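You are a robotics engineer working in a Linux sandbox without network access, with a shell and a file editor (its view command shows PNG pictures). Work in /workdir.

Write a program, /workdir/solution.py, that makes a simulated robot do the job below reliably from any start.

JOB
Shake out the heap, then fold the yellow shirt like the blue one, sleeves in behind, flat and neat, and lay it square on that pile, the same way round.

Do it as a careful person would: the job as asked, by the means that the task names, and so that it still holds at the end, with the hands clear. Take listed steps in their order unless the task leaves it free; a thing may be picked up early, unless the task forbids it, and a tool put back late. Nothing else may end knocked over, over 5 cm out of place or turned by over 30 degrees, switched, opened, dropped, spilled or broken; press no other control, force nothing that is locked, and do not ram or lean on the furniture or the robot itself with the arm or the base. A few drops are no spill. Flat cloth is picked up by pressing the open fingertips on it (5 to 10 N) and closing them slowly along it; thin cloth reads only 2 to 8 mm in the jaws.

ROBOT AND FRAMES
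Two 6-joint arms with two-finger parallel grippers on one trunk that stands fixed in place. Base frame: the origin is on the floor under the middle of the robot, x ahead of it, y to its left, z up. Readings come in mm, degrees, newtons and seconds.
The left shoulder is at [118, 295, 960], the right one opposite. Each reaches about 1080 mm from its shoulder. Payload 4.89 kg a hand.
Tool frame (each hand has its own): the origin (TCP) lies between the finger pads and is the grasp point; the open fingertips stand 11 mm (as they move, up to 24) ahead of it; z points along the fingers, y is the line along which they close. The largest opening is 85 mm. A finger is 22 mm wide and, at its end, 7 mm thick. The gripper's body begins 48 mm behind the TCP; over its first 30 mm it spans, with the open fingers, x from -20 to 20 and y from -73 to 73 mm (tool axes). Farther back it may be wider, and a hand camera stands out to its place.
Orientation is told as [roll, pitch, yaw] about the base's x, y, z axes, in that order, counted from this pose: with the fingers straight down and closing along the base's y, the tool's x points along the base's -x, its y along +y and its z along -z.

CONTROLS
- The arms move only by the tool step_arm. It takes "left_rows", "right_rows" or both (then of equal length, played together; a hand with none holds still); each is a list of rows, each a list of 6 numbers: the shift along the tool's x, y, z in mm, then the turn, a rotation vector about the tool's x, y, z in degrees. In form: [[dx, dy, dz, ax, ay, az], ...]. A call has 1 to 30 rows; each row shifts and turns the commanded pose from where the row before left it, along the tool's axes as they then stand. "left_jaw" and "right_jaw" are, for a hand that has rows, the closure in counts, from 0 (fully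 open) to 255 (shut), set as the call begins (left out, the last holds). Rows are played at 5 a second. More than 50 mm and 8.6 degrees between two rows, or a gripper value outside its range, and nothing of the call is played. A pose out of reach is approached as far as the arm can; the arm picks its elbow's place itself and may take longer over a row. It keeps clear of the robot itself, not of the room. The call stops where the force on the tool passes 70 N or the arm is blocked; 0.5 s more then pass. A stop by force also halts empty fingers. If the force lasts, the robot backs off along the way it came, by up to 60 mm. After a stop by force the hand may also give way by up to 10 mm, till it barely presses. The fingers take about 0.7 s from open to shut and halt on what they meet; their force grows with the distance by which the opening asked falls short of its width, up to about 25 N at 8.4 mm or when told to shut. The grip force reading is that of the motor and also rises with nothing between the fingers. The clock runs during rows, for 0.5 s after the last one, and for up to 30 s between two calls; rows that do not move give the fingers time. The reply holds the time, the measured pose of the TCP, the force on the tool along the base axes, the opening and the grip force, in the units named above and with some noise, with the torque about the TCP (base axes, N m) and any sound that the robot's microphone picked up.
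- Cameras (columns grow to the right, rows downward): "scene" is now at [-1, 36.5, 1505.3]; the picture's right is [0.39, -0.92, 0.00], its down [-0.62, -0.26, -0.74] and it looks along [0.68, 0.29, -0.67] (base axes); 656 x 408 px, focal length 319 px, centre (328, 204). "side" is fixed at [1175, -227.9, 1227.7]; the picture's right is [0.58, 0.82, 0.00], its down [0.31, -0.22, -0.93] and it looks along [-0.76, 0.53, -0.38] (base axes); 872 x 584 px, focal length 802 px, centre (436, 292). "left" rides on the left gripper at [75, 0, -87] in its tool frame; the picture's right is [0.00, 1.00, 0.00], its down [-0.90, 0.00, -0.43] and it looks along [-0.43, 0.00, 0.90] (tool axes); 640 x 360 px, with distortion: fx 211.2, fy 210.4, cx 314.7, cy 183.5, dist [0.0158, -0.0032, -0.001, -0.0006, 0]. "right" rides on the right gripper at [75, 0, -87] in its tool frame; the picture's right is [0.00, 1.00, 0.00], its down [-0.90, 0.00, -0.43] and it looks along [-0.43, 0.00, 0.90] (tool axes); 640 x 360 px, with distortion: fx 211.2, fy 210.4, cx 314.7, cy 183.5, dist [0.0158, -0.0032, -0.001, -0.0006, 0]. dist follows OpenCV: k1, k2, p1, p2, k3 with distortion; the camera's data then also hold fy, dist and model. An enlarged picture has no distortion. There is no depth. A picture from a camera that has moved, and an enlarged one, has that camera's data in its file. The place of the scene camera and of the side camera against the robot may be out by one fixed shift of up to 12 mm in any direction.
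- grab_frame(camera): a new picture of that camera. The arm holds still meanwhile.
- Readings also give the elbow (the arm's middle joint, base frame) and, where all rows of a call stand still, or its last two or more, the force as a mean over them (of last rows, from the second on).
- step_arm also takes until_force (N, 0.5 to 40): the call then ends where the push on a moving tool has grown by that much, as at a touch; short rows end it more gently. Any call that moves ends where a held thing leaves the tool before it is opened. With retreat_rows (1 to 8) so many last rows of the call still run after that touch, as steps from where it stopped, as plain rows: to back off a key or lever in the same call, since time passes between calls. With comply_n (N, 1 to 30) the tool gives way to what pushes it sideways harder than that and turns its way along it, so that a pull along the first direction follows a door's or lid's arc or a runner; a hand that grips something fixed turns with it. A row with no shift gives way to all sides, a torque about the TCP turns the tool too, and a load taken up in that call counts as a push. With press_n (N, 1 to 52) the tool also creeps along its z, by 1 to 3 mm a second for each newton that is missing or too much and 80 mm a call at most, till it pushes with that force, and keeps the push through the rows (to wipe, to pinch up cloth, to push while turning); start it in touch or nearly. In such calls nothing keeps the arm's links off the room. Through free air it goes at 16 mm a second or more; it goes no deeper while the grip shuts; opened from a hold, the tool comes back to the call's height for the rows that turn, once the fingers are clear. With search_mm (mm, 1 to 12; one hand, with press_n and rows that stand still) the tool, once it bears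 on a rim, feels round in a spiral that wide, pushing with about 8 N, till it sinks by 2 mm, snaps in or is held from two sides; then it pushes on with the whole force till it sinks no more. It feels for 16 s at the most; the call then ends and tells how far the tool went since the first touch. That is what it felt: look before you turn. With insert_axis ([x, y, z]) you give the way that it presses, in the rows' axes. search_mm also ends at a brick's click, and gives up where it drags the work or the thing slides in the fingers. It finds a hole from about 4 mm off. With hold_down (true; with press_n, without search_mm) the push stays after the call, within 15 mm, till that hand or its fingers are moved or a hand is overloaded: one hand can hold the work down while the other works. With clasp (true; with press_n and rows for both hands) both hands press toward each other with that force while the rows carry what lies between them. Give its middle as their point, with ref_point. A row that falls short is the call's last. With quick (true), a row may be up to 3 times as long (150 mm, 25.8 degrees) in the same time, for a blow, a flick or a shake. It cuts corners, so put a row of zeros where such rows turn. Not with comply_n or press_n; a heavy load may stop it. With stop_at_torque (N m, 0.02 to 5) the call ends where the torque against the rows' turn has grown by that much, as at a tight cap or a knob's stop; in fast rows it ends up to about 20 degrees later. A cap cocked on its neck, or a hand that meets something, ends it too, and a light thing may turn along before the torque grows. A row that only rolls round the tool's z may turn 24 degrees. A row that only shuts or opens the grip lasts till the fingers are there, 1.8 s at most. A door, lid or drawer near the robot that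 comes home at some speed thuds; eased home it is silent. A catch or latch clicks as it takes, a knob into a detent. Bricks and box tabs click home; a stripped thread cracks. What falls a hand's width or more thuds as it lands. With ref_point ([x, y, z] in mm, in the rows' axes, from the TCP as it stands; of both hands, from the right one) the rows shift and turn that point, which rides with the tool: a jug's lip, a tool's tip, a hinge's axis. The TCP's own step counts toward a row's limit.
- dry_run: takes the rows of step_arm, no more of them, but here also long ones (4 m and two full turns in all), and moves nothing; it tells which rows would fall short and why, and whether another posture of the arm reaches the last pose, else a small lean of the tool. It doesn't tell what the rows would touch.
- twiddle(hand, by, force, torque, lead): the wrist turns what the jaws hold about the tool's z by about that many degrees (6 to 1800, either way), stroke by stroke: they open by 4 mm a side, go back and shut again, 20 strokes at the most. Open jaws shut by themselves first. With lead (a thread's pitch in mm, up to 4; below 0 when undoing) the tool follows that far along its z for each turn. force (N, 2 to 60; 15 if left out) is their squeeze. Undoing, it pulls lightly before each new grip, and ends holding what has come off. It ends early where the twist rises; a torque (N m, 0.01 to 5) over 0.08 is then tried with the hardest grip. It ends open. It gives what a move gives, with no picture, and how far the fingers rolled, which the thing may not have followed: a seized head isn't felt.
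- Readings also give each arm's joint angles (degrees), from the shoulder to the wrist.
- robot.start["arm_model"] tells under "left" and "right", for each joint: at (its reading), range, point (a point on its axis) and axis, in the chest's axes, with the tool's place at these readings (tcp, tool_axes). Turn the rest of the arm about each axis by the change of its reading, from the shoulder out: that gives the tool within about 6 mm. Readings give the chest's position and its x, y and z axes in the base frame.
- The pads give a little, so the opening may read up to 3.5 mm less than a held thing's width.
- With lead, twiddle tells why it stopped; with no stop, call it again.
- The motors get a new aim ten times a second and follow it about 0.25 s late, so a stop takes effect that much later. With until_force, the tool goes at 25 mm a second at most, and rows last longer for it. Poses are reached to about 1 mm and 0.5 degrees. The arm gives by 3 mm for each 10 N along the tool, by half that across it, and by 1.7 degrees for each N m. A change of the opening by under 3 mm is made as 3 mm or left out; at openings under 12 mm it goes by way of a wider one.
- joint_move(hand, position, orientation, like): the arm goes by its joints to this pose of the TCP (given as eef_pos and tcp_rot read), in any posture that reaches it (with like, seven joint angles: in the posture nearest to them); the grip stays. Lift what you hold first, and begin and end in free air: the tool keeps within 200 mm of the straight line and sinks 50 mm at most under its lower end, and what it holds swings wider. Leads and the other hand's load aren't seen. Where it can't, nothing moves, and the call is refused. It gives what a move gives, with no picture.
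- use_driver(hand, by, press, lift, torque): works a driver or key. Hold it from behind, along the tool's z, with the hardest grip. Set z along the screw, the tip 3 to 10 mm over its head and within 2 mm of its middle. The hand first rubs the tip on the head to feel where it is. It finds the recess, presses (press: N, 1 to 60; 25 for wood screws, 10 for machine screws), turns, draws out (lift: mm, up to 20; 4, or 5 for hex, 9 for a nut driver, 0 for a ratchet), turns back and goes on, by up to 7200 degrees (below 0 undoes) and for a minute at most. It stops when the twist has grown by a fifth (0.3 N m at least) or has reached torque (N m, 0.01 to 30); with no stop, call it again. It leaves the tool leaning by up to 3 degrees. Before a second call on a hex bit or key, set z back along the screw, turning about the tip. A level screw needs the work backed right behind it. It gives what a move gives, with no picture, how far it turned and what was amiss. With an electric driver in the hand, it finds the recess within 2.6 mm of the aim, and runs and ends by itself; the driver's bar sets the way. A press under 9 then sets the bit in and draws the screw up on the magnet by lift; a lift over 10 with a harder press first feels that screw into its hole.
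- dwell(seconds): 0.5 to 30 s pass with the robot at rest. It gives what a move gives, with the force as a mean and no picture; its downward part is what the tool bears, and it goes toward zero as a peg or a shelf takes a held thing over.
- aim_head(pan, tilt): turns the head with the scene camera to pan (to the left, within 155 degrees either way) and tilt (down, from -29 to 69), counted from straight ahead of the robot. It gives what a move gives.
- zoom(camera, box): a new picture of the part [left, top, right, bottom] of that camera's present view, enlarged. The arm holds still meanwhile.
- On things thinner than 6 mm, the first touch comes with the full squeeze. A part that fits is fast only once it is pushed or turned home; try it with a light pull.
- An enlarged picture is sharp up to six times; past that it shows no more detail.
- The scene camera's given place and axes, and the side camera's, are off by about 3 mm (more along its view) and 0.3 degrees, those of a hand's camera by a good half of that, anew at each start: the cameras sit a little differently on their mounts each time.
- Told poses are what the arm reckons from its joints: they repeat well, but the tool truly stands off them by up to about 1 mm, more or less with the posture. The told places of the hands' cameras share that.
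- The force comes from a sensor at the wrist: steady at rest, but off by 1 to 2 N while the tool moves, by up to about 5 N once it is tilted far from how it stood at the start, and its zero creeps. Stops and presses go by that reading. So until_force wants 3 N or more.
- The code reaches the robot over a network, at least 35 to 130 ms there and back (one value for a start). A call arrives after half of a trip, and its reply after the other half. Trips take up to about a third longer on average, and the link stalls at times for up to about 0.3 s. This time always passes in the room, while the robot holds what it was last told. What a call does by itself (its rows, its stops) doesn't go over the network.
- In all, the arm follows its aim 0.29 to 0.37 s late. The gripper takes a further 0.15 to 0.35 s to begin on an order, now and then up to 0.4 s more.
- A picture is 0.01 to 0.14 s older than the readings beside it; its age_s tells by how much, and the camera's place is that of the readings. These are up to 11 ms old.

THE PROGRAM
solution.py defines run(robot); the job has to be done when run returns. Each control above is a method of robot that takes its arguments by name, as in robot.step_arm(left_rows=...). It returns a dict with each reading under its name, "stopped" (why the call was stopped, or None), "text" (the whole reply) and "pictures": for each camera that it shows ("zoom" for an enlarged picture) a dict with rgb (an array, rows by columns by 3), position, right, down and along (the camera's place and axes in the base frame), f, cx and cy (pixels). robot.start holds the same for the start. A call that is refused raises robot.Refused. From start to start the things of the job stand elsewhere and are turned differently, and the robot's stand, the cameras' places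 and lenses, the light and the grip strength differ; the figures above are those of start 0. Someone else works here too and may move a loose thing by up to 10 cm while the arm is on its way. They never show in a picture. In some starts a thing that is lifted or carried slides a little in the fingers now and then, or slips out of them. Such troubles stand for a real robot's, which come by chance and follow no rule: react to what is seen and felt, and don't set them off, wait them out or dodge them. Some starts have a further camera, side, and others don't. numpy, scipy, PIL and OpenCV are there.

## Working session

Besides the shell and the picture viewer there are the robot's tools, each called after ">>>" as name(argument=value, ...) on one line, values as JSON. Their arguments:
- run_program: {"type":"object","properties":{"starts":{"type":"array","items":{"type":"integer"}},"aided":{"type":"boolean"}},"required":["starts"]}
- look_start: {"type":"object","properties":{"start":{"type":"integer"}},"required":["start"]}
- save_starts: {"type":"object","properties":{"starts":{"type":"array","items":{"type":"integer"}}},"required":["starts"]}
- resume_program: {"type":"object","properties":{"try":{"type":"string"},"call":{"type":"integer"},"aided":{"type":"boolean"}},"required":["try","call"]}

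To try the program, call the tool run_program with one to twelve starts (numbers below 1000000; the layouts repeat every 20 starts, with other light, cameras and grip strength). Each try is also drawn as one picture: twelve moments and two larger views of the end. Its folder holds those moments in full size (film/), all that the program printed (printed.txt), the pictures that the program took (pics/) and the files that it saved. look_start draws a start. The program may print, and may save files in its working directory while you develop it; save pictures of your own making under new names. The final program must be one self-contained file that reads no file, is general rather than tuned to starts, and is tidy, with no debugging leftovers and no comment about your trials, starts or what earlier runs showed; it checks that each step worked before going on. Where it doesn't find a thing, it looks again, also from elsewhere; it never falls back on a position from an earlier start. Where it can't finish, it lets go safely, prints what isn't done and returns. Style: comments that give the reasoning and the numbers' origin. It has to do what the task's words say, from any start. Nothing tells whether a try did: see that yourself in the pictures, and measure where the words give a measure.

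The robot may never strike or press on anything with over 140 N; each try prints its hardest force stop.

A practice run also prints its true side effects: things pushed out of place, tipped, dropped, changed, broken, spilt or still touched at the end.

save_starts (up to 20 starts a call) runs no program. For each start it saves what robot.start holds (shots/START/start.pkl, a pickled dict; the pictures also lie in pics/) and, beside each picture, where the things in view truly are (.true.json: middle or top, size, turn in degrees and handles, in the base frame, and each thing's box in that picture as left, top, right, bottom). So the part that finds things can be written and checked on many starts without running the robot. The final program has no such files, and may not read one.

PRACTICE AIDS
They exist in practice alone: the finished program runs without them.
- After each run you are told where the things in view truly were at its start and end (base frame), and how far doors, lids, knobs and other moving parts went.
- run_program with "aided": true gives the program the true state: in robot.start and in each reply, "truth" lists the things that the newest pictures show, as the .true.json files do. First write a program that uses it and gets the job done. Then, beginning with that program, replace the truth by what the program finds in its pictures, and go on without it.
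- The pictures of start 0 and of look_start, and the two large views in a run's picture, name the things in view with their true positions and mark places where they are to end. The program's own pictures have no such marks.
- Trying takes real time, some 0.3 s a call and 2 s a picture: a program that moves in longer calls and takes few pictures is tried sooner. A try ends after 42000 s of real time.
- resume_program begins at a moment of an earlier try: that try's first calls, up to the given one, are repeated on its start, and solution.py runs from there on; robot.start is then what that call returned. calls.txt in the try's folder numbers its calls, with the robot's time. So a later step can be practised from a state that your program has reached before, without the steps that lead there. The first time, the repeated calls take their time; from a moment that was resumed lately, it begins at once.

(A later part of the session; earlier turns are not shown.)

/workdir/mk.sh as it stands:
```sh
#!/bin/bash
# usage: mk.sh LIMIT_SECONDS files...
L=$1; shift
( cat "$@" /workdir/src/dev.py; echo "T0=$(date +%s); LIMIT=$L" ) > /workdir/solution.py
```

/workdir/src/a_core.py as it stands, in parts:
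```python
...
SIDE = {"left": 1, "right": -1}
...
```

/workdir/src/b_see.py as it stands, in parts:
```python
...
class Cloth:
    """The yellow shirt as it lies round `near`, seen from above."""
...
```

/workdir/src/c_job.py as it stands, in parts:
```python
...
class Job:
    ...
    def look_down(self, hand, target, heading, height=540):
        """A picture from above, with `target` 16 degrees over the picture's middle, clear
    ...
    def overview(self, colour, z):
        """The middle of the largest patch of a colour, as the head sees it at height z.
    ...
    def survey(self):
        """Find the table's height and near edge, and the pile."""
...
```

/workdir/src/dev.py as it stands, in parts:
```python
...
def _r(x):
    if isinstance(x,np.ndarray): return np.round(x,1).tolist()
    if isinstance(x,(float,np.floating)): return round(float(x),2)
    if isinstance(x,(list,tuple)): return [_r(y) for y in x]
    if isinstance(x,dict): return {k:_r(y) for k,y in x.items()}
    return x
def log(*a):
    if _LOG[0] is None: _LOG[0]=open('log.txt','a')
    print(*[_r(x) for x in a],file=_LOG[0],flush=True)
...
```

```bash
cd /workdir && cat src/a_core.py
```

```text
import itertools

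import cv2
import numpy as np
from scipy import ndimage
from scipy.spatial.distance import cdist
from scipy.spatial.transform import Rotation

HANDS = ("left", "right")
SIDE = {"left": 1, "right": -1}
OTHER = {"left": "right", "right": "left"}
UP = np.array([0.0, 0.0, 1.0])
FINGERS_DOWN = np.diag([-1.0, 1.0, -1.0])
TIPS = 24.0  # the shut fingertips stand this far ahead of the TCP
WIDE = 85.0  # the largest opening


class Setback(Exception):
    """A step did not work out; the text says which."""


# ---------------------------------------------------------------- geometry

def vec(*numbers):
    return np.array(numbers, float)


def norm(v):
    return float(np.linalg.norm(v))


def level(heading):
    """The horizontal unit vector with this heading (degrees from ahead to the left)."""
    angle = np.radians(heading)
    return np.stack([np.cos(angle), np.sin(angle), 0 * angle], axis=-1)


def heading_of(v):
    return np.degrees(np.arctan2(v[..., 1], v[..., 0]))


def nearest(angle, to, period=360):
    """The angle, give or take whole periods, that lies nearest to another."""
    return to + (angle - to + period / 2) % period - period / 2


def at_height(point, z):
    return vec(point[0], point[1], z)


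def pose(point, heading=0.0, lean=0.0, tilt=0.0):
    """A hand's pose as six numbers, which can be added and blended. The point is that of
    the shut fingertips. The jaws close across `heading`, with the camera behind. From
    straight down, the tips are swung forward by `lean`, which leaves both at one height,
    and to the left by `tilt`."""
    return vec(*point, heading, lean, tilt)


def axes_of(poses):
    angles = poses[..., [3, 5, 4]] * (1, 1, -1)
    return Rotation.from_euler("ZXY", angles, degrees=True).as_matrix() @ FINGERS_DOWN


def ahead(start, distance):
    """The pose that far on along the fingers."""
    return start + pose(distance * axes_of(start)[:, 2])


def shoulder(hand):
    """Where the arm's first two axes cross, after arm_model."""
    return vec(60, 420 * SIDE[hand], 960)


class Postures:
    """An arm's elbow-up postures for a list of poses. The lengths are those of arm_model."""

    # Balls that cover the arm: two knuckles, the camera and the gripper's body (tool axes,
    # from the fingertips), then two on the wrist, four on the forearm, four on the upper arm.
    ON_HAND = np.array([(0, 45, -86), (0, -45, -86), (72, 0, -124), (0, 0, -149), (0, 0, -209)])
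    RADII = np.array([26, 26, 30, 42, 42] + [58] * 6 + [66] * 4)

    def __init__(self, hand, poses):
        points, axes, base = poses[:, :3], axes_of(poses), shoulder(hand)
        flange = points - (242 + TIPS) * axes[..., 2]
        radius = np.maximum(np.hypot(*(flange - base).T[:2]), 135)
        heading = heading_of(flange - base) + SIDE[hand] * np.degrees(np.arcsin(134 / radius))
        out, across = level(heading), level(heading + 90)
        link = np.cross(axes[..., 2], across)
        freedom = np.linalg.norm(link, axis=1)
        link /= np.maximum(freedom, 1e-6)[:, None]
        wrist = flange - 100 * link
        forward, above = np.sum((wrist - base) * out, axis=1), wrist[:, 2] - base[2]
        self.stretch = np.hypot(forward, above)
        cosine = (425 ** 2 + self.stretch ** 2 - 392 ** 2) / (2 * 425 * self.stretch)
        rise = (np.arctan2(above, forward) + np.arccos(np.clip(cosine, -1, 1)))[:, None]
        elbow = base + 425 * (np.cos(rise) * out + np.sin(rise) * UP)
        forearm_end = wrist + 127 * SIDE[hand] * across
        self.balls = np.stack([points + axes @ ball for ball in self.ON_HAND] + [flange, wrist]
                              + [forearm_end + share * (elbow - forearm_end)
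                                 for share in (0, .2, .45, .7)]
                              + [base - 138 * SIDE[hand] * across + share * (elbow - base)
                                 for share in (.25, .5, .75, 1)], axis=1)
        roll = np.degrees(np.arccos(np.clip(-np.sum(link * axes[..., 0], axis=1), -1, 1)))
        # Short of the straight arm (817 mm), the folded one, the wrist's singular posture
        # and the end of its roll (172 degrees).
        self.reachable = (self.stretch < 809) & (self.stretch > 200) & (freedom > .3) & (roll < 169)
        self.easy = self.reachable & (self.stretch < 796) & (freedom > .45) & (roll < 160)

    @classmethod
    def gaps(cls, first, second):
        """The clearance between each of one arm's postures and each of the other's."""
        apart = cdist(first.reshape(-1, 3), second.reshape(-1, 3))
        apart = apart.reshape(len(first), -1, len(second), len(cls.RADII))
        return ((apart - cls.RADII).min(3) - cls.RADII[:, None]).min(1)


# ---------------------------------------------------------------- moving

class Rig:
    """The robot, moved by poses in the base frame, clear of the table and the pile."""

    def __init__(self, robot):
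        self.robot = robot
        self.reading = robot.start
        self.aim = {hand: self.measured(hand) for hand in HANDS}
        self.table = -np.inf  # the table's height, once it has been felt
        self.pile = None
        self.overview = None

    def measured(self, hand):
        swing = Rotation.from_euler("xyz", self.reading[hand + "_tcp_rot"], degrees=True)
        heading, tilt, pitch = swing.as_euler("ZXY", degrees=True)
        tcp = vec(*self.reading[hand + "_eef_pos"])
        heading = nearest(heading, heading_of(tcp - shoulder(hand)))
        return ahead(pose(tcp, heading, -pitch, tilt), TIPS)

    def opening(self, hand):
        return self.reading[hand + "_gripper_width"]

    def holds(self, *hands):
        """Shut on nothing the jaws read 0; one layer of cloth is about a millimetre."""
        return all(0.6 < self.opening(hand) < 38 for hand in hands)

    def headroom(self, balls):
        """For each posture, how far the arm behind the fingers is from the table and pile."""
        room = balls[..., 2] - self.table
        if self.pile:
            above = np.maximum(balls[..., 2] - self.pile.middle[2], 0)
            room = np.minimum(room, np.hypot(self.pile.distance(balls), above))
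        return (room - Postures.RADII).min(1)

    def settle(self, wishes, touching=False):
        """The poses that lean least from the wished ones while both arms reach and stay
        clear, and the sum of the squared leans. Hands that are touching get no further
        tilt, as that would lift one fingertip."""
        changes = np.array([pose((0, 0, 0), 0, lean, tilt) for lean in range(-72, 73, 6)
                            for tilt in ([0] if touching else range(-45, 46, 15))
                            if abs(lean) <= 48 or not touching])
        costs = changes[:, 4] ** 2 + 2 * changes[:, 5] ** 2
        choices = []
        for hand, wish in wishes.items():
            arm = Postures(hand, wish + changes)
            good = np.flatnonzero(arm.easy & (self.headroom(arm.balls) > 9))
            good = good[np.argsort(costs[good], kind="stable")[:36]]
            if not len(good):
                return None, np.inf
            choices.append((good, arm.balls[good]))
        total = costs[choices[0][0]]
        if len(choices) == 2:
            total = total[:, None] + costs[choices[1][0]]
            total[Postures.gaps(choices[0][1], choices[1][1]) < 18] = np.inf
        best = np.unravel_index(np.argmin(total), total.shape)
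        return {hand: wishes[hand] + changes[good[index]]
                for hand, (good, _), index in zip(wishes, choices, best)}, total[best]

    def plan(self, ways, touching=(), empty=False):
        """Settle each stop of the hands' ways; `touching` numbers the stops on the cloth.
        Hands that are still empty may do it all turned half round. None if nothing fits."""
        best, least = None, np.inf
        for turns in itertools.product((0, 180) if empty else (0,), repeat=len(ways)):
            turned = {}
            for (hand, way), turn in zip(ways.items(), turns):
                turned[hand] = way = np.array(way)
                about = heading_of(way[0, :3] - shoulder(hand)) if empty else self.aim[hand][3]
                way[:, 3] += nearest(way[0, 3] + turn, about) - way[0, 3]
            # A wrist that has far to roll costs time: 90 degrees count as 13 of lean.
            cost = sum(2 * abs(way[0, 3] - self.aim[hand][3]) for hand, way in turned.items())
            stops = []
            for index, wishes in enumerate(zip(*turned.values())):
                stop, price = self.settle(dict(zip(ways, wishes)), index in touching)
                stops.append(stop)
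                cost += price * (1 if index in touching else .2)
                if cost >= least:
                    break
            else:
                best, least = {hand: [stop[hand] for stop in stops] for hand in ways}, cost
        return best

    def tracks(self, ways, speed, smooth=1, wait=0, rest=0):
        """One pose a row for each hand, in step through the stops at up to `speed` mm/s.
        `smooth` averages the progress over so many rows: over one period of its swing,
        that leaves hanging cloth at rest. `wait` and `rest` rows stand still at the
        beginning and at the end."""
        legs = max(len(way) for way in ways.values())
        ways = {hand: np.array([self.aim[hand], *way] + [way[-1]] * (legs - len(way)))
                for hand, way in ways.items()}
        steps = np.diff(np.array(list(ways.values())), axis=1)
        turning = np.abs(steps[..., 3:]).sum(2)
        # The TCP's step counts, which a turn about the tips adds to: 0.42 mm a degree.
        rows = np.maximum(np.linalg.norm(steps[..., :3], axis=2) * 5 / speed,
                          turning / (22 if speed > 230 else 8.4)).max(0)
        marks = np.concatenate([[0], np.cumsum(np.maximum(rows, 1e-3))])
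        count = int(np.ceil(marks[-1]))
        pace = np.convolve(np.full(count, marks[-1] / count), np.full(smooth, 1 / smooth))
        progress = np.cumsum(np.pad(pace, (wait, rest)))
        return {hand: np.stack([np.interp(progress, marks, column) for column in way.T], axis=1)
                for hand, way in ways.items()}

    def clear(self, tracks):
        """Whether the arms can follow the tracks without meeting anything."""
        count = len(next(iter(tracks.values())))
        arms = {hand: Postures(hand, tracks.get(hand, np.tile(self.aim[hand], (count, 1))))
                for hand in HANDS}
        return (Postures.gaps(arms["left"].balls, arms["right"].balls).diagonal().min() > -4
                and all(arms[hand].reachable.all() and self.headroom(arms[hand].balls).min() > 0
                        for hand in tracks))

    def play(self, tracks, jaws=None, pressing=False, **options):
        """Play the tracks; `jaws` gives openings in mm. Tells whether the hands got to the end."""
        for first in range(0, len(next(iter(tracks.values()))), 30):
            order = dict(options)
            for hand, track in tracks.items():
                poses = np.array([self.aim[hand], *track[first:first + 30]])
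                axes = axes_of(poses)
                back = axes[:-1].transpose(0, 2, 1)
                shifts = back @ np.diff(poses[:, :3] - TIPS * axes[..., 2], axis=0)[..., None]
                turns = Rotation.from_matrix(back @ axes[1:]).as_rotvec(degrees=True)
                order[hand + "_rows"] = np.hstack([shifts[..., 0], turns]).tolist()
                self.aim[hand] = poses[-1]
                if jaws and hand in jaws:
                    order[hand + "_jaw"] = int(round(255 * (1 - jaws[hand] / WIDE)))
            self.reading = self.robot.step_arm(**order)
            arrived = not self.reading["stopped"]
            for hand in tracks:
                # Rows count from the commanded pose. That is the aim unless the call was cut
                # short; under a push it lies deeper than the hand by what the arm gives.
                now = self.measured(hand)
                now[3] = nearest(now[3], self.aim[hand][3])
                miss, twist = norm((now - self.aim[hand])[:3]), norm((now - self.aim[hand])[3:])
                if "press_n" in options and not self.reading["stopped"]:
                    self.aim[hand] = ahead(now, .35 * options["press_n"])
                elif self.reading["stopped"] or twist > 2 or miss > (12 if pressing else 2.5):
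                    self.aim[hand] = now
                arrived = arrived and miss < 20 and twist < 8
            if not arrived:
                return False
        return True

    def repaired(self, ways):
        """The ways, if need be with settled stops put in between till they are clear."""
        for _ in range(3):
            if not ways or self.clear(self.tracks(ways, 240)):
                return ways
            ways = self.plan({hand: [stop for last, coming in zip([self.aim[hand], *way], way)
                                     for stop in ((last + coming) / 2, coming)]
                              for hand, way in ways.items()})
        return None

    def move(self, ways, speed=230, jaws=None, smooth=1, wait=0, rest=0, **options):
        """Move the hands through their stops. Tells whether they got to the end."""
        ways = self.repaired(ways)
        if not ways:
            raise Setback("the arms found no clear way")
        if speed > 230:
            options["quick"] = True
        return self.play(self.tracks(ways, speed, smooth, wait, rest), jaws, **options)

    def travel(self, ways, jaws=None):
        """Take empty hands along their ways: together if that is clear, else in turns."""
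        for first in (None, *ways):
            order = {hand: way if not first else way + [way[-1]] if hand == first else
                     [way[0]] + way for hand, way in ways.items()}
            if self.clear(self.tracks(order, 240)):
                return self.move(order, 620, jaws)
        return self.move(ways, 620, jaws)

    def grip(self, jaws, rows=5, **options):
        """Set the openings. Five rows cover the gripper's delay and its stroke."""
        sway = np.outer(np.arange(rows)[::-1] % 2, pose((.3, 0, 0)))
        self.play({hand: self.aim[hand] + sway for hand in jaws}, jaws, **options)

    def picture(self, camera):
        return View(self.robot.grab_frame(camera=camera)["pictures"][camera])

    def turn_head(self, pan, tilt):
        self.robot.aim_head(pan=float(pan), tilt=float(tilt))
        self.overview = self.picture("scene")

    def close_up(self, points):
        """An enlarged picture from the head that takes in all these points."""
        pixels = self.overview.pixels(np.array(points))
        size = vec(*self.overview.rgb.shape[1::-1])
        low, high = np.clip(pixels.min(0), 0, size - 40), np.clip(pixels.max(0), 40, size)
        box = [int(number) for number in (*low, *high)]
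        return View(self.robot.zoom(camera="scene", box=box)["pictures"]["zoom"])
```

```bash
cd /workdir && cat src/b_see.py
```

```text
# ---------------------------------------------------------------- seeing

class View:
    """A picture with its camera."""

    def __init__(self, picture):
        self.data = picture
        self.rgb = np.ascontiguousarray(picture["rgb"])
        self.eye = vec(*picture["position"])

    def pixels(self, points):
        data, rays = self.data, points - self.eye
        depth = np.maximum(rays @ vec(*data["along"]), 1e-3)
        x, y = rays @ vec(*data["right"]) / depth, rays @ vec(*data["down"]) / depth
        if data.get("dist") is not None:
            k1, k2, p1, p2, k3 = data["dist"]
            x, y = np.clip(x, -2, 2), np.clip(y, -2, 2)  # the model holds in the picture only
            r2 = x * x + y * y
            gain = 1 + r2 * (k1 + r2 * (k2 + r2 * k3))
            x, y = (x * gain + 2 * p1 * x * y + p2 * (r2 + 2 * x * x),
                    y * gain + 2 * p2 * x * y + p1 * (r2 + 2 * y * y))
        return np.stack([data["f"] * x + data["cx"],
                         data.get("fy", data["f"]) * y + data["cy"]], axis=-1)

    def colours(self, grid):
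        """The picture as it falls on a grid of points: RGB from 0 to 1, black outside it."""
        where = np.clip(self.pixels(grid), -9, 9999).astype(np.float32)
        smooth = cv2.GaussianBlur(self.rgb.astype(np.float32) / 255, (0, 0), 0.7)
        return cv2.remap(smooth, where[..., 0], where[..., 1], cv2.INTER_LINEAR)


def coloured(rgb, hues, saturation):
    hue, strength, value = cv2.split(cv2.cvtColor(rgb, cv2.COLOR_RGB2HSV))
    return ((hue - hues[0]) % 360 < hues[1] - hues[0]) & (strength > saturation) & (value > 0.07)


def yellow(rgb):
    """The shirt's hue is 36 to 46 degrees, up to 60 where overexposed; wood lies under 33."""
    return coloured(rgb, (33, 62), 0.47)


def blue(rgb):
    return coloured(rgb, (195, 250), 0.22)


def red(rgb):
    return coloured(rgb, (-15, 20), 0.5)


def disc(diameter):
    size = int(diameter) | 1
    return cv2.getStructuringElement(cv2.MORPH_ELLIPSE, (size, size))


def opened(mask, diameter):
    return cv2.morphologyEx(mask.astype(np.uint8), cv2.MORPH_OPEN, disc(diameter)) > 0


def largest(mask):
    """The largest patch of a mask with its holes filled."""
    labels, count = ndimage.label(mask)
    if not count:
        return mask
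    return ndimage.binary_fill_holes(labels == 1 + np.argmax(np.bincount(labels.ravel())[1:]))


def plane(origin, down, right, rows, columns):
    """A grid of points: origin + row * down + column * right."""
    return origin + rows[:, None, None] * down + columns[None, :, None] * right


def hanging_ends(view, top):
    """The lower ends of the cloth that hangs from `top`, as seen on the upright plane
    through it: for each the middle of its last 30 mm, and its width."""
    step, band = 3.0, 10
    grid = plane(top, -UP, level(heading_of(top - view.eye) - 90),
                 np.arange(0, 840, step), np.arange(-240, 240, step))
    labels, _ = ndimage.label(opened(yellow(view.colours(grid)), 3))
    mask = (labels > 0) & (np.bincount(labels.ravel())[labels] * step ** 2 > 1500)
    bottom = np.where(mask.any(0), len(mask) - 1 - np.argmax(mask[::-1], axis=0), -1)
    bottom[[0, -1]] = -1
    unused, ends = bottom.copy(), []
    while unused.max() > 30 and len(ends) < 4:
        first = last = int(np.argmax(unused))
        row = bottom[first]
        while row - band <= bottom[first - 1] <= row:
            first -= 1
        while row - band <= bottom[last + 1] <= row:
            last += 1
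        unused[max(first - 3, 0):last + 4] = -1
        if max(bottom[first - 1], bottom[last + 1]) < row and last - first >= 3:
            window = np.s_[row - band:row + 1, first:last + 1]
            ends.append((grid[window][mask[window]].mean(0), (last - first + 1) * step))
    return ends


def crossing(first_view, first_point, second_view, second_point):
    """Where the second view's ray passes closest to the first's, and how far apart they are."""
    one, two = first_point - first_view.eye, second_point - second_view.eye
    s, t = np.linalg.lstsq(np.c_[one, -two], second_view.eye - first_view.eye, rcond=None)[0]
    point = second_view.eye + t * two
    return point, norm(first_view.eye + s * one - point)


def lowest_end(head_view, hand_view, top):
    """The lowest hanging end that both cameras agree on, and its width for the hand."""
    found = []
    for (seen, _), (felt, width) in itertools.product(hanging_ends(head_view, top),
                                                      hanging_ends(hand_view, top)):
        point, gap = crossing(head_view, seen, hand_view, felt)
        if gap < 35 and norm((point - top)[:2]) < 170:
            scale = norm(point - hand_view.eye) / norm(felt - hand_view.eye)
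            found.append((point[2] + gap, point, width * scale))
    return min(found, key=lambda end: end[0])[1:] if found else (None, None)



def floor_plan(middle, reach, step, heading=0.0):
    """A level square grid round `middle`; rows run along `heading`, columns to its left."""
    steps = np.arange(-reach, reach + step / 2, step)
    return plane(middle, level(heading), level(heading + 90), steps, steps)


def workspace(z, step=5.0):
    """A grid over all that the arms can reach ahead of the robot."""
    return plane(vec(0, 0, z), level(0), level(90),
                 np.arange(250, 1100, step), np.arange(-450, 800, step))


def height_of_laundry(first_view, second_view):
    """The height at which the yellow and blue patches of two views fall on each other."""
    def overlap(z):
        one, two = (view.colours(workspace(z, 10)) for view in (first_view, second_view))
        return sum(np.sum(colour(one) & colour(two)) / (1 + np.sum(colour(two)))
                   for colour in (yellow, blue))
    best = max(range(500, 950, 10), key=overlap)
    return best if overlap(best) > 0.5 else None


def bare_top(view, z, known):
    """The grid and mask of the bare table top: all that is tinted like the surroundings of
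    the point `known`. Shade changes the log tint by under 0.05; the floor's is 0.35 off."""
    grid = workspace(z)
    rgb = view.colours(grid)
    tint = np.log(rgb[..., 1:] + .01) - np.log(rgb[..., :1] + .01)
    seen = (rgb.sum(2) > .2) & ~yellow(rgb) & ~blue(rgb)
    sample = seen & (np.linalg.norm(grid - at_height(known, z), axis=2) < 170)
    if not sample.any():
        return grid, sample
    alike = np.linalg.norm(tint - np.median(tint[sample], axis=0), axis=2) < .17
    return grid, largest(opened(alike & seen, 3)) & alike


class Pile:
    """The pile's top: its middle, the heading to its collar, its length and its width."""

    def __init__(self, middle, heading, length, width):
        self.middle, self.heading, self.length, self.width = middle, heading, length, width

    @classmethod
    def seen_in(cls, view, near):
        """The pile in a view from above, or None if no whole oblong of blue is there."""
        grid = floor_plan(near, 260, 2)
        points = grid[largest(opened(blue(view.colours(grid)), 9))]
        if len(points) < 3000:
            return None
        (x, y), sides, angle = cv2.minAreaRect(points[:, :2].astype(np.float32))
        if len(points) * 4 < .88 * sides[0] * sides[1]:
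            return None
        ways = [cls(vec(x, y, near[2]), nearest(angle + 90 * quarter, 0),
                    sides[quarter % 2], sides[1 - quarter % 2]) for quarter in range(4)]
        return max(ways, key=lambda pile: pile.seams(view))

    def seams(self, view):
        """How much fine line work shows where the collar would be."""
        grid = plane(self.middle, level(self.heading), level(self.heading + 90),
                     np.arange(.12 * self.length, .43 * self.length),
                     np.arange(-.3 * self.width, .3 * self.width))
        light = np.log(view.colours(grid).sum(2) + .03)
        return np.std(cv2.GaussianBlur(light, (0, 0), 2) - cv2.GaussianBlur(light, (0, 0), 6))

    def distance(self, points):
        """The level distance to it; the shirts below may stand out by 12 mm."""
        offsets = points - self.middle
        return np.hypot(*(np.maximum(abs(offsets @ level(self.heading + angle)) - size / 2 - 12, 0)
                          for angle, size in ((0, self.length), (90, self.width))))


class Cloth:
    """The yellow shirt as it lies round `near`, seen from above."""

    STEP = 2.0

    def __init__(self, view, near, heading=0.0):
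        self.heading = heading
        self.grid = floor_plan(near, 440, self.STEP, heading)
        self.rgb = view.colours(self.grid)
        self.mask = largest(opened(yellow(self.rgb), 3))
        self.points = self.grid[self.mask]
        self.area = len(self.points) * self.STEP ** 2

    def depth(self, mask):
        return self.STEP * cv2.distanceTransform(mask.astype(np.uint8), cv2.DIST_L2, 5)

    def trunk(self):
        """The points of what is over 100 mm wide, which leaves out the sleeves. The 24 mm
        more put back the corners."""
        return self.grid[self.mask & (self.depth(self.depth(self.mask) < 50) < 74)]

    def end_corners(self, heading):
        """The left and right corners of the trunk's end that points toward `heading`."""
        points = self.trunk()
        if not len(points):
            raise Setback("the shirt's body was not in sight")
        along = points @ level(heading)
        points = points[along > along.max() - 90]
        return [points[np.argsort(points @ level(heading + angle))[-3:]].mean(0)
                for angle in (45, -45)]


def hanging_sheet(view, left, right):
    """The cloth that hangs between two points, seen on their upright plane in steps of
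    3 mm: its outline's mask, and the mask of its yellow."""
    grid = plane((left + right) / 2, -UP, level(heading_of(right - left)),
                 np.arange(0, 600, 3.), np.arange(-210, 210, 3.))
    cloth = yellow(view.colours(grid))
    return largest(opened(cloth, 3)), cloth


def hem_hangs_free(view, left_cuff, right_cuff):
    """Held by its cuffs, the shirt drapes over its armpits. A free body ends in a level
    hem about a third of the span wide, and nearly as far down."""
    mask, _ = hanging_sheet(view, left_cuff, right_cuff)
    depth = 3 * (len(mask) - np.argmax(mask[::-1], axis=0) - np.median(np.argmax(mask, axis=0)))
    depth, span = depth * mask.any(0), norm(left_cuff - right_cuff)
    return depth.max() > .27 * span and .32 < 3 * np.sum(depth > depth.max() - 45) / span < .45
```

```bash
cd /workdir && cat src/c_job.py
```

```text
# ---------------------------------------------------------------- the job

HANG = vec(700, 80, 1590)  # as high as both arms reach, in full view of the head
# Heading and lean of a hand that holds the cloth up there, and of one that takes its end.
HOLD = {"left": (-25, 75), "right": (40, 85)}
TAKE = {"left": (-22, 72), "right": (55, 72)}


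def both(value):
    return {hand: value for hand in HANDS}


def by_hand(stops):
    """From a list of stops, each with a pose for every hand, to a way for every hand."""
    return {hand: [stop[hand] for stop in stops] for hand in stops[0]}


def raised(start, height):
    return start + pose(height * UP)


class Job:
    def __init__(self, robot):
        self.rig = Rig(robot)
        self.edge = 480.0  # the x of the table's near edge; until it is seen, where hands wait
        self.hem = None  # the middle of the lying hem, and the heading that it points to

    # ---- looking round

    def aside(self, hand):
        """Out of the cameras' way, but over the table in case cloth clings to the hand."""
        return pose((max(self.edge + 20, 470), {"left": 720, "right": -230}[hand], 1080),
                    {"left": 0, "right": 30}[hand])

    def go(self, goals, jaws=None):
        """Send empty hands to these poses by way of free air; a hand with none steps aside."""
        rig, ways = self.rig, {}
        for hand in HANDS:
            start, goal = rig.aim[hand], goals.get(hand, self.aside(hand))
            ways[hand] = [raised(end, max(rig.table + 110 - end[2], 0)) for end in (start, goal)]
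            ways[hand].append(goal)
        if not rig.travel(ways, jaws):
            raise Setback("a hand was stopped on its way")

    def look_down(self, hand, target, heading, height=540):
        """A picture from above, with `target` 16 degrees over the picture's middle, clear
        of the fingers. Where the arm can't get right above, it looks from nearer by."""
        for back in range(0, 700, 30):
            eye = pose(target + height * UP - back * level(heading), heading,
                       np.degrees(np.arctan2(back, height)) + 16 - 25.5)
            stand = eye + pose(axes_of(eye) @ vec(-75, 0, 87 + TIPS))
            if Postures(hand, stand[None]).easy[0]:
                self.go({hand: stand}, {hand: WIDE})
                return self.rig.picture(hand)
        raise Setback("a thing lies out of the arms' reach")

    def feel_height(self, hand, point):
        """Lower the shut fingertips from `point` till they touch."""
        rig = self.rig
        start = rig.settle({hand: pose(point, heading_of(point - shoulder(hand)))}, True)[0]
        if not start:
            raise Setback("a thing lies out of the arms' reach")
        self.go(start, {hand: 0})
        rig.play(rig.tracks({hand: [raised(start[hand], -140)]}, 25), until_force=3)
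        if not rig.reading["stopped"]:
            raise Setback("nothing was felt under the hand")
        touch = rig.measured(hand)
        return touch[2] - 11 * abs(np.sin(np.radians(touch[4])))

    def overview(self, colour, z):
        """The middle of the largest patch of a colour, as the head sees it at height z.
        The robot's own blue caps are off the table."""
        self.go({})
        for pan in (18, -15, 45):
            if pan != 18:
                self.rig.turn_head(pan, 38)
            grid = workspace(z)
            mask = opened(colour(self.rig.picture("scene").colours(grid)), 5)
            labels, _ = ndimage.label(mask)
            rim = np.concatenate([labels[0], labels[-1], labels[:, 0], labels[:, -1]])
            points = grid[largest(mask & ~np.isin(labels, rim) if colour is blue else mask)]
            if pan != 18:
                self.rig.turn_head(18, 38)
            if len(points) > 300:
                return points.mean(0)
        raise Setback(f"the {colour.__name__} shirt was not found")

    def survey(self):
        """Find the table's height and near edge, and the pile."""
        rig = self.rig
        self.go({})
        rig.turn_head(18, 38)
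        for y in (260, 0, 520):
            self.go({"left": pose((570, y, 1170), 0, 0)})
            view = rig.picture("left")
            height = height_of_laundry(rig.overview, view)
            if height:
                break
        else:
            raise Setback("the shirts were not found")
        heap, pile = self.overview(yellow, height), self.overview(blue, height)
        grid, bare = bare_top(view, height - 40, heap)
        spots = grid[ndimage.binary_erosion(bare, disc(29)) & (grid[..., 1] > 100)]
        if not len(spots):
            raise Setback("no bare place was found on the table")
        spot = spots[np.argmin(np.linalg.norm(spots - vec(550, 600, height), axis=1))]
        rig.table = self.feel_height("left", at_height(spot, height + 10))
        grid, bare = bare_top(view, rig.table, heap)
        self.edge = float(np.median(grid[np.argmax(bare, axis=0), 0, 0][bare.any(0)]))
        self.find_pile(pile)
        pile, rig.pile = rig.pile.middle, None
        self.find_pile(at_height(pile, self.feel_height("right", pile + 35 * UP)))

    def find_pile(self, near):
        for heading, height in ((20, 340), (50, 480), (-10, 480)):
            pile = Pile.seen_in(self.look_down("right", near, heading, height), near)
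            if pile:
                self.rig.pile = pile
                return
            near = self.overview(blue, near[2])
        raise Setback("the pile could not be made out")

    # ---- from the heap to both cuffs
    # Whatever it hangs from, a long-sleeved shirt's lowest point is a cuff or a corner of
    # the hem; from either of those, the lowest is a cuff.

    @staticmethod
    def lookout(hand, z):
        return ahead(pose(at_height(HANG, z), *TAKE[hand]), -140)

    @staticmethod
    def holding(hand, point):
        return ahead(pose(point, *HOLD[hand]), TIPS)

    def lift_heap(self, attempt):
        """Take the heap well inside its outline, each time elsewhere, and hang it up.
        Returns the hand that has it."""
        rig = self.rig
        near = self.overview(yellow, rig.table + 25)
        hand = "left" if near[1] > -20 else "right"
        heading = -20 * SIDE[hand]
        cloth = Cloth(self.look_down(hand, near, heading, 380), near)
        if cloth.area < 5000:
            return None
        depth = cloth.depth(cloth.mask & (rig.pile.distance(cloth.grid) > 0))
        inside = cloth.grid[depth >= min(depth.max() * .8, 35)]
        wanted = inside.mean(0) + min(attempt, 1) * 50 * level(100 * attempt)
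        spot = inside[np.argmin(np.linalg.norm(inside - wanted, axis=1))]
        way = rig.plan({hand: [pose(at_height(spot, rig.table + z), heading) for z in (90, 22)]})
        if not way:
            raise Setback("the shirt lies out of reach")
        self.go({hand: way[hand][0]}, {hand: 42})
        rig.move(way, 120)
        rig.grip({hand: 0})
        if not rig.holds(hand):
            return None
        free = OTHER[hand]
        stand = self.lookout(free, 1200)
        rig.move({hand: [pose(at_height(spot, rig.table + 310), heading, 24),
                         self.holding(hand, HANG)],
                  free: [.7 * rig.aim[free] + .3 * stand, stand]}, 500, {free: WIDE}, smooth=5)
        return hand

    def take_lowest(self, holder):
        """The free hand takes the lowest end. Returns the hands' distance."""
        rig, hand = self.rig, OTHER[holder]
        for attempt in range(5):
            head = rig.close_up([HANG + vec(0, y, z) for y in (-170, 170) for z in (-150, -850)])
            ends = hanging_ends(head, HANG)
            if not ends or not rig.holds(holder):
                return None
            end, width = lowest_end(head, rig.picture(hand), HANG)
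            if end is None or end[2] > ends[0][0][2] + 110:
                rig.move({hand: [self.lookout(hand, max(ends[0][0][2], rig.table + 150))]}, 500)
                continue
            end[2] = max(end[2] + 10, rig.table + 135)
            if width > 58:  # two ends side by side: take one of them
                end += 38 * level(TAKE[hand][0] + 90 + 180 * attempt)
            grasp = ahead(pose(end, *TAKE[hand]), TIPS + 4)
            rig.move(rig.plan({hand: [ahead(grasp, -80), grasp]}))
            rig.grip({hand: 0}, 6)
            if rig.holds(*HANDS):
                return norm((rig.aim[hand] - rig.aim[holder])[:3])
            rig.move({hand: [ahead(rig.aim[hand], -75), self.lookout(hand, end[2])]},
                     jaws={hand: WIDE}, rest=3)
        return None

    def hand_over(self, holder, distance):
        """Let the cloth down onto the other hand, which then hangs it up."""
        rig, hand = self.rig, OTHER[holder]
        gap, side = min(.8 * distance, 300), SIDE[holder]
        top = self.holding(hand, vec(700, 200, 1330))
        low = pose(top[:3] + gap * vec(0, .9 * side, -.3), -50 * side, 45)
        rising, sinking = (rig.aim[hand] + top) / 2, (rig.aim[holder] + low) / 2
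        sinking[:3] = rising[:3] + gap * vec(0, .75 * side, .6)
        rig.move(rig.plan({hand: [rising, top], holder: [sinking, low]}), 450)
        rig.grip({holder: WIDE}, 3)
        away, stand = ahead(rig.aim[holder], -90), self.lookout(holder, rig.table + 160)
        rig.move({hand: [raised(top, 40), self.holding(hand, at_height(HANG, 1400)),
                         self.holding(hand, HANG)],
                  holder: [away, .6 * away + .4 * stand, stand]}, 520, smooth=7)

    def take_cuffs(self, attempt):
        """Returns the span from cuff to cuff. No other two points lie over 640 mm apart."""
        holder = self.lift_heap(attempt)
        for _ in range(4):
            span = holder and self.take_lowest(holder)
            if not span:
                break
            if span > 640:
                return span
            self.hand_over(holder, span)
            holder = OTHER[holder]
        raise Setback("the cuffs were not caught")

    # ---- shaking out

    @staticmethod
    def cuff_stop(middle, span, slope=0, lean=45):
        """The hands `span` apart, the left one higher by `slope` degrees."""
        half = span / 2 * vec(0, *level(slope)[:2])
        return {"left": pose(middle + half, -35, lean), "right": pose(middle - half, 50, lean)}

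    def carry(self, stops, speed, **options):
        """Move what the hands hold through the stops, and make sure they still have it."""
        arrived = self.rig.move(self.rig.plan(by_hand(stops)), speed, **options)
        if not self.rig.holds(*stops[0]):
            raise Setback("the shirt slipped out of the fingers")
        if not arrived:
            raise Setback("a hand was stopped on its way")

    def snap(self, middle, span, sways):
        """Let the shirt sag and snap it taut, once for each sway along x."""
        rig, stops = self.rig, []
        for sway in sways:
            stops += [self.cuff_stop(middle + vec(share * sway, 0, z), span - slack)
                      for share, z, slack in ((0, 0, 110), (-.8, -50, 220), (-.8, -50, 220),
                                              (0, 25, 0), (.8, 25, 0))]
        stops += [self.cuff_stop(middle, span)] * 2
        rig.play({hand: np.array(way) for hand, way in by_hand(stops).items()}, quick=True)
        if not rig.holds(*HANDS):
            raise Setback("the shirt slipped out of the fingers")

    def shake_out(self, span):
        """Spread the sleeves and shake till the body hangs free. It may have come to
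        ride on the line of the sleeves; then tipping that line the other way throws it off."""
        rig, middle = self.rig, vec(690, 200, 1230)
        upright = 90 * np.sign(rig.aim["left"][2] - rig.aim["right"][2])
        start, end, stops = dict(rig.aim), self.cuff_stop(middle, span), []
        for share in (.25, .5, .75):
            centre = (1 - share) * (start["left"] + start["right"])[:3] / 2 + share * middle
            stops.append(self.cuff_stop(centre, .96 * span, (1 - share) * upright))
            for hand in HANDS:
                stops[-1][hand][3:] = ((1 - share) * start[hand] + share * end[hand])[3:]
        self.carry(stops + [end], 400)
        for attempt in range(5):
            if attempt and attempt % 2 == V("tip_parity", 0):
                self.carry([self.cuff_stop(middle - vec(0, 120, 0) * share, .97 * span,
                                           -.8 * share * upright, 45 + 30 * share)
                            for share in (.33, .67, 1, .67, .33, 0)], 450, smooth=2)
                upright = -upright
            self.snap(middle, span, (70, -70, 70, 70) if attempt else (40, -40))
            view = rig.close_up([middle + vec(0, y, z) for y in (-300, 300) for z in (20, -420)])
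            if hem_hangs_free(view, rig.aim["left"][:3], rig.aim["right"][:3]):
                return
        raise Setback("the body stayed wound round the sleeves")

    def lay_by_cuffs(self, span):
        """Touch the hem down and draw the body out from it, away from the robot."""
        rig = self.rig
        spot = vec(max(self.edge + 30, 520), max(rig.pile.middle[1] + 410, 280), rig.table)
        self.carry([self.cuff_stop(spot + vec(x, 0, z), span - slack, lean=lean)
                    for x, z, slack, lean in ((10, 440, 20, 45), (10, 340, 20, 45),
                                              (290, 130, 30, 30), (380, 80, 190, 0))],
                   330, smooth=3)
        rig.grip(both(WIDE), 3)
        self.hem = spot + vec(100, 0, 0), 180.0

    # ---- pinching

    def on_cloth(self, stop, surface, opening=0):
        """The stop at the height at which its lowest edge just meets `surface`. The tips
        swing back on an arc, by 13 mm when wide open."""
        lean = np.radians(stop[4])
        back = 13 * (opening / WIDE) ** 2.7
        return raised(stop, surface - stop[2] + 11 * abs(np.sin(lean)) - back * np.cos(lean))

    def pinch(self, stops, opening, thickness=2):
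        """Press the open fingertips on the cloth and shut them along it."""
        rig = self.rig
        surface = rig.table + thickness
        self.go({hand: self.on_cloth(stop, surface + 14, opening) for hand, stop in stops.items()},
                dict.fromkeys(stops, opening))
        if V("fast", 0):
            rig.move({hand: [self.on_cloth(stop, surface - 2, opening)]
                      for hand, stop in stops.items()}, 45, pressing=True)
            rig.grip(dict.fromkeys(stops, 0), pressing=True)
        else:
            rig.move({hand: [self.on_cloth(stop, surface - 2, opening)]
                      for hand, stop in stops.items()}, 45, pressing=True)
            rig.play({hand: np.array([rig.aim[hand]] * 2) for hand in stops},
                     dict.fromkeys(stops, 0), press_n=7)
        return rig.holds(*stops)

    def let_go(self, hands, opening=30):
        self.rig.grip(dict.fromkeys(hands, opening), 2)

    # ---- laying it face down

    @staticmethod
    def pair_stop(middle, heading, span, rolls):
        """Both hands on an edge that lies across `heading`, closing across that edge."""
        return {hand: pose(middle + SIDE[hand] * span / 2 * level(heading + 90),
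                           heading + rolls[hand]) for hand in HANDS}

    def take_hem(self, facing, later):
        """Pinch the hem near its corners, with the line between the hands lying across
        `facing`, and the wrists so that it can turn on to `later`."""
        rig = self.rig
        for attempt in range(3):
            middle, heading = self.hem
            cloth = Cloth(self.look_down("left", middle - 60 * level(heading),
                                         nearest(heading, -45, 180), 430), middle + 2 * UP)
            left, right = cloth.end_corners(heading)
            self.width = norm(left - right)
            log("hem", left, right, self.width)
            if not 190 < self.width < 330:
                raise Setback("the hem did not come to lie straight")
            self.hem = middle, heading = (left + right) / 2, heading_of(left - right) - 90
            span = self.width - 36 - 8 * attempt
            grasp = middle - (12 + 6 * attempt) * level(heading)
            facing = nearest(heading, facing, 180)
            way = rig.plan(by_hand([self.pair_stop(grasp, facing, span, both(90)),
                                    self.pair_stop(vec(720, 150, rig.table + 100), later, span,
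                                                   both(90))]), touching=[0], empty=True)
            if not way:
                raise Setback("the hem lies out of reach")
            if self.pinch({hand: way[hand][0] for hand in HANDS}, 44):
                return facing, span, {hand: way[hand][0][3] - facing for hand in HANDS}
            VAR["fast"] = 0
            self.let_go(HANDS)
        raise Setback("the hem could not be pinched")

    def choose_place(self, drop, stop):
        """Choose where the hem is to lie: the cuffs trail behind it by `drop`, just on the
        table, the side passes the pile, and the arms need to lean least, now and at the
        folds. Returns the stops that draw the shirt out to there."""
        rig, places = self.rig, []
        # The right side of the lying shirt: how far behind the hem, and how far out.
        outline = np.c_[np.linspace(-20, drop - 20, 12), np.linspace(.5, .76, 12) * self.width]
        for heading, margin in itertools.product((-50., -40., -30., -20.), (10, 50, 90)):
            forward, left = level(heading), level(heading + 90)
            side = -outline @ np.array([forward, left])
            hem = vec(self.edge + margin - side[-1, 0], 500, rig.table)
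            while hem[1] > 50 and rig.pile.distance(hem + side).min() > 35:
                hem[1] -= 10
            stops = [stop(hem - share * drop * forward, heading, z) for share, z in
                     ((.95, drop + 40), (.9, drop - 40), (.5, .42 * drop), (.12, 35), (0, 14))]
            folds = [self.pair_stop(hem - .8 * drop * forward, heading, 140, both(90)),
                     {"left": pose(hem + self.width / 2 * left, heading)}]
            cost = (sum(rig.settle(fold, True)[1] for fold in folds) + rig.settle(stops[-1])[1] / 2
                    + rig.settle(stops[0])[1] / 9 - 12 * margin)
            places.append((cost, (hem, heading), stops))
        cost, self.hem, stops = min(places, key=lambda place: place[0])
        if not np.isfinite(cost):
            raise Setback("there is no room to lay the shirt out")
        log("place", cost, self.hem)
        return stops

    def lay_face_down(self):
        """Hang the shirt by its hem and draw it out over the table, away from the robot:
        the side that faced away ends below. If that is the back, the hands change places
        first, by way of a quarter turn, putting it down, and another quarter turn."""
        rig, facing, later = self.rig, 0.0, -90.0
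        for _ in range(3):
            facing, span, rolls = self.take_hem(facing, later)

            def stop(middle, heading, z):
                return self.pair_stop(at_height(middle, rig.table + z), heading, span, rolls)

            middle, heading = self.hem
            peeled, show = middle - 90 * level(heading), vec(700, 220, 0)
            self.carry([stop(middle, facing, 40), stop(peeled, facing, 260),
                        stop((peeled + show) / 2 - vec(50, 0, 0), facing * .6, 460), stop(show, 0, 540)],
                       420, smooth=4, rest=2)
            left, right = rig.aim["left"][:3], rig.aim["right"][:3]
            view = rig.close_up([left + vec(0, 150, 0), right - vec(0, 150, 540)])
            mask, plain = hanging_sheet(view, left, right)
            drop = 3 * np.flatnonzero(mask.any(1)).max(initial=0)
            self.length = 3 * np.flatnonzero(mask[:, 55:85].any(1)).max(initial=0)
            # The print on the chest is 3000 mm2; the back is plain.
            printed = 9 * np.sum(opened(mask & ~plain, 3)[:, 40:100])
            log("hang", drop, self.length, printed)
            if not 1.3 < drop / self.width < 2.1:
                raise Setback("the shirt did not hang straight from its hem")
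            if printed < 900:
                self.carry(self.choose_place(drop, stop), 260, smooth=3)
                self.let_go(HANDS)
                return
            hem = vec(max(self.edge + 170, 660), max(rig.pile.middle[1] + 230, 120), rig.table)
            self.carry([stop(hem + vec(x, y, 0), heading, z) for x, y, heading, z in
                        ((50, 130, -45, 510), (70, 200, -80, drop), (50, 200, -90, 250),
                         (0, 30, -90, 40), (0, 0, -90, 14))], 420, smooth=2)
            self.let_go(HANDS)
            self.hem, facing, later = (hem, -90.0), 90.0, -60.0
        raise Setback("the shirt could not be turned face down")
```

```bash
cd /workdir && cat exp/e4.py src/dev.py
```

```text
class Job2(Job):
    def flat(s):
        hem,hd=s.hem; c=Cloth(s.look_down('left',hem-270*level(hd),hd),hem-230*level(hd)+2*UP,hd); return c
    def frame(s,c):
        l,r=c.end_corners(s.hem[1]); hem=at_height((l+r)/2,s.rig.table); hd=heading_of(l-r)-90
        Q=c.trunk()-hem; S,T=-Q@level(hd),Q@level(hd+90)
        ss=np.arange(25,200,12.); mid=[(T[abs(S-a)<3].max()+T[abs(S-a)<3].min())/2 for a in ss]
        k,b=np.polyfit(ss,mid,1); log('frame',hem,hd,np.degrees(k),b,norm(l-r))
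        s.hem=hem+b*level(hd+90),hd-.6*np.degrees(k)
    def at(s,a,t,z=0):
        hem,hd=s.hem; return at_height(hem-a*level(hd)+t*level(hd+90),s.rig.table+z)
    def local(s,P):
        hem,hd=s.hem; Q=P-hem; return -Q@level(hd),Q@level(hd+90)
    def fold(s,ways,opening,speed,thick=2):
        rig=s.rig; way=rig.plan(ways,touching=[0],empty=True)
        if not way: raise Setback('no fold plan')
        if not s.pinch({h:w[0] for h,w in way.items()},opening,thick):
            VAR['fast']=0; s.let_go(way); return None
        return way
    def sleeve(s,c,sg):
        rig=s.rig; hd=s.hem[1]
        cuffs=[vec(*p) for p in rig.robot.shirt['own_corners'][:2]]; cuff=max(cuffs,key=lambda p:sg*s.local(p)[1])
        D=np.linalg.norm((c.points-cuff)[:,:2],axis=1); g=c.points[D<40].mean(0); b=c.points[D<85].mean(0)
        out=nearest(heading_of(g-b),hd+180); log('cuff',cuff,s.local(cuff),g,out)
        k=V('reach',1.0); a0,t0=s.local(g); R=235*k; F=90
        path=[(a0,t0*sg,0),(a0-15,t0*sg,50),(300,170,150),(190,F+20,R-8),(165,F-R*.55,R*.8),(160,F-R*.87,R*.42),(125,0,80),(110,25,22)]
        way=s.fold({'left':[pose(s.at(a,t*sg,z),out if i<2 else hd+180) for i,(a,t,z) in enumerate(path)]},60,200)
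        if not way: return False
        w=way['left']; rig.move({'left':w[1:6]},220,smooth=2); s.peek(); rig.move({'left':w[6:]},200); s.let_go(['left'],40); return True
    def peek(s):
        s.rig.close_up([s.at(a,t) for a in(0,450) for t in(-200,200)])
    def tuck(s,c,a,sg,F,tilt):
        rig=s.rig; hd=s.hem[1]; S,T=s.local(c.points); T=T*sg; e=T[abs(S-a)<8].max(); log('tuck',a,sg,e)
        if e<F+22: return
        p=e-12; r=p-F; q=F-r+14
        path=[(p,0,0),(p-.3*r,.7*r,.3),(F,r,.7),(q,max(30,.4*r),1)]
        way=s.fold({'left':[pose(s.at(a,t*sg,z),hd) for t,z,f in path]},40,100)
        if not way: return
        w=way['left']; sign=sg*np.sign(np.cos(np.radians(w[0][3]-hd)))
        w=[x+pose((0,0,0),0,0,sign*tilt*f) for x,(_,_,f) in zip(w,path)]
        rig.move(rig.plan({'left':w[1:]}),150); s.peek(); s.let_go(['left'],22)
        rig.move(rig.plan({'left':[rig.aim['left']+pose(-sg*30*level(hd+90)+3*UP)]}),100)

def run(robot):
    j=Job2(robot); rig=j.rig; j.survey(); p=rig.pile; log('survey',rig.table,j.edge,p.middle,p.heading,p.length,p.width,robot.pile)
    span=j.take_cuffs(0); log('span',span); j.shake_out(span); j.lay_by_cuffs(span); j.lay_face_down()
    c=j.flat(); j.frame(c); print('flat',rig.reading['clock'])
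    if V('first','')=='hem': j.tuck(c,22,-1,84,45); c=j.flat()
    if V('first','')=='pit': j.tuck(c,195,-1,88,45); c=j.flat()
    for sg in(-1,1):
        for k in range(2):
            ok=j.sleeve(c,sg); c=j.flat()
            if ok: break
    j.tuck(c,22,-1,84,V('tilt',45)); j.flat()
VARS={0:dict(fast=0,reach=1.0),13:dict(fast=1,reach=.9,tilt=0),2:dict(fast=1,reach=1.0,first='hem'),12:dict(fast=0,reach=.9,first='pit'),
 3:dict(fast=1,tip_parity=0),4:dict(fast=0,tip_parity=1,first='hem'),6:dict(fast=1,tip_parity=1,reach=1.08),7:dict(fast=0,tip_parity=0,reach=.95),10:dict(fast=1,tip_parity=0,first='pit'),
 9:dict(fast=0,tip_parity=1,reach=1.08),11:dict(fast=1,reach=.95),1:dict(fast=0,tip_parity=1,tilt=0)}


# ======== development wrapper
import time as _time, traceback as _tb
_LOG=[None]; VAR={}
def V(name,default): return VAR.get(name,default)
_IDS=[[570.7,508.7],[408.1,513.0],[431.3,482.0],[531.2,491.8],[452.1,460.7],[507.4,605.1],[472.0,554.7],[468.5,470.1],[482.3,550.5],[541.1,569.7],[441.1,586.7],[550.7,102.5],[528.4,499.0],[484.7,578.4],[409.3,501.1],[449.3,632.1],[420.5,474.0],[505.9,550.2],[388.9,545.3],[406.3,433.1]]
def _r(x):
    if isinstance(x,np.ndarray): return np.round(x,1).tolist()
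    if isinstance(x,(float,np.floating)): return round(float(x),2)
    if isinstance(x,(list,tuple)): return [_r(y) for y in x]
    if isinstance(x,dict): return {k:_r(y) for k,y in x.items()}
    return x
def log(*a):
    if _LOG[0] is None: _LOG[0]=open('log.txt','a')
    print(*[_r(x) for x in a],file=_LOG[0],flush=True)
class _Late(BaseException): pass
class _Spy:
    def __init__(s,r): s._r=r; s.start=r.start; s.Refused=r.Refused; s.n=0; s.t0=_time.time(); s.shirt=None; s.pile=None
    def __getattr__(s,name):
        f=getattr(s._r,name)
        def call(**k):
            if LIMIT<_time.time()-T0 and _time.time()-s.t0>LIMIT-600: raise _Late()
            r=f(**k); s.n+=1
            o={a:b for a,b in k.items() if not a.endswith('rows') and a!='box'}
            hs=[h for h in HANDS if h+'_rows' in k and h+'_eef_pos' in r]
            who='>'.join(x.name for x in _tb.extract_stack() if x.filename.endswith('solution.py') and x.name not in('run','call','play','move','travel','picture','close_up'))
            log(f"#{s.n} {who} {name[:4]} {len(k[hs[0]+'_rows']) if hs else ''} {o} t={r.get('clock')} real={_time.time()-s.t0:.0f}",*[f"| {h[0]} {[round(x) for x in r[h+'_eef_pos']]} {[round(x) for x in r[h+'_tcp_rot']]} F{r[h+'_ft_force']} w{r[h+'_gripper_width']}" for h in hs], ('STOP '+r['stopped'][:110]) if r.get('stopped') else '')
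            extra=[l for l in r.get('text','').split('\n') if (l.split(':')[0] not in r or 'short' in l or 'sound' in l or 'heard' in l) and l!=r.get('stopped') and 'allow a turn' not in l]
            if extra and hs: log('    TEXT',' / '.join(extra)[:300])
            for t in r.get('truth') or []:
                if t['name']=='yellow shirt' and r.get('pictures'): s.shirt=t; log('    truth',{a:t[a] for a in t if a not in('name','box')})
                if t['name']=='folded blue shirt' and r.get('pictures'): s.pile=t
            return r
        return call
_run=run
def run(robot):
    d=np.linalg.norm(np.array(_IDS)-robot.start['left_eef_pos'][:2],axis=1); VAR.clear()
    if d.min()<3: VAR.update(globals().get('VARS',{}).get(int(d.argmin()),{}))
    log('VAR',VAR)
    try: _run(_Spy(robot))
    except _Late: print('cut by wall limit')
    except Exception: log(_tb.format_exc()); print(_tb.format_exc()[-120:])
```

```bash
cd /workdir && cat > exp/e4s.py <<'EOF'
def run(robot):
    j=Job(robot); rig=j.rig; j.survey(); p=rig.pile; log('survey',rig.table,j.edge,p.middle,p.heading,p.length,p.width,robot.pile)
    print(_r([rig.table,j.edge,p.middle,p.heading,p.length,p.width,rig.reading['clock']]))
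    near = j.overview(yellow, rig.table + 25)
    hand = "left" if near[1] > -20 else "right"
    cloth = Cloth(j.look_down(hand, near, -20 * SIDE[hand], 380), near)
    print(_r([near,cloth.area,cloth.points.mean(0),rig.reading['clock']]))
EOF
./mk.sh 900 src/a_core.py src/b_see.py src/c_job.py exp/e4s.py
```

```text
(no output)
```

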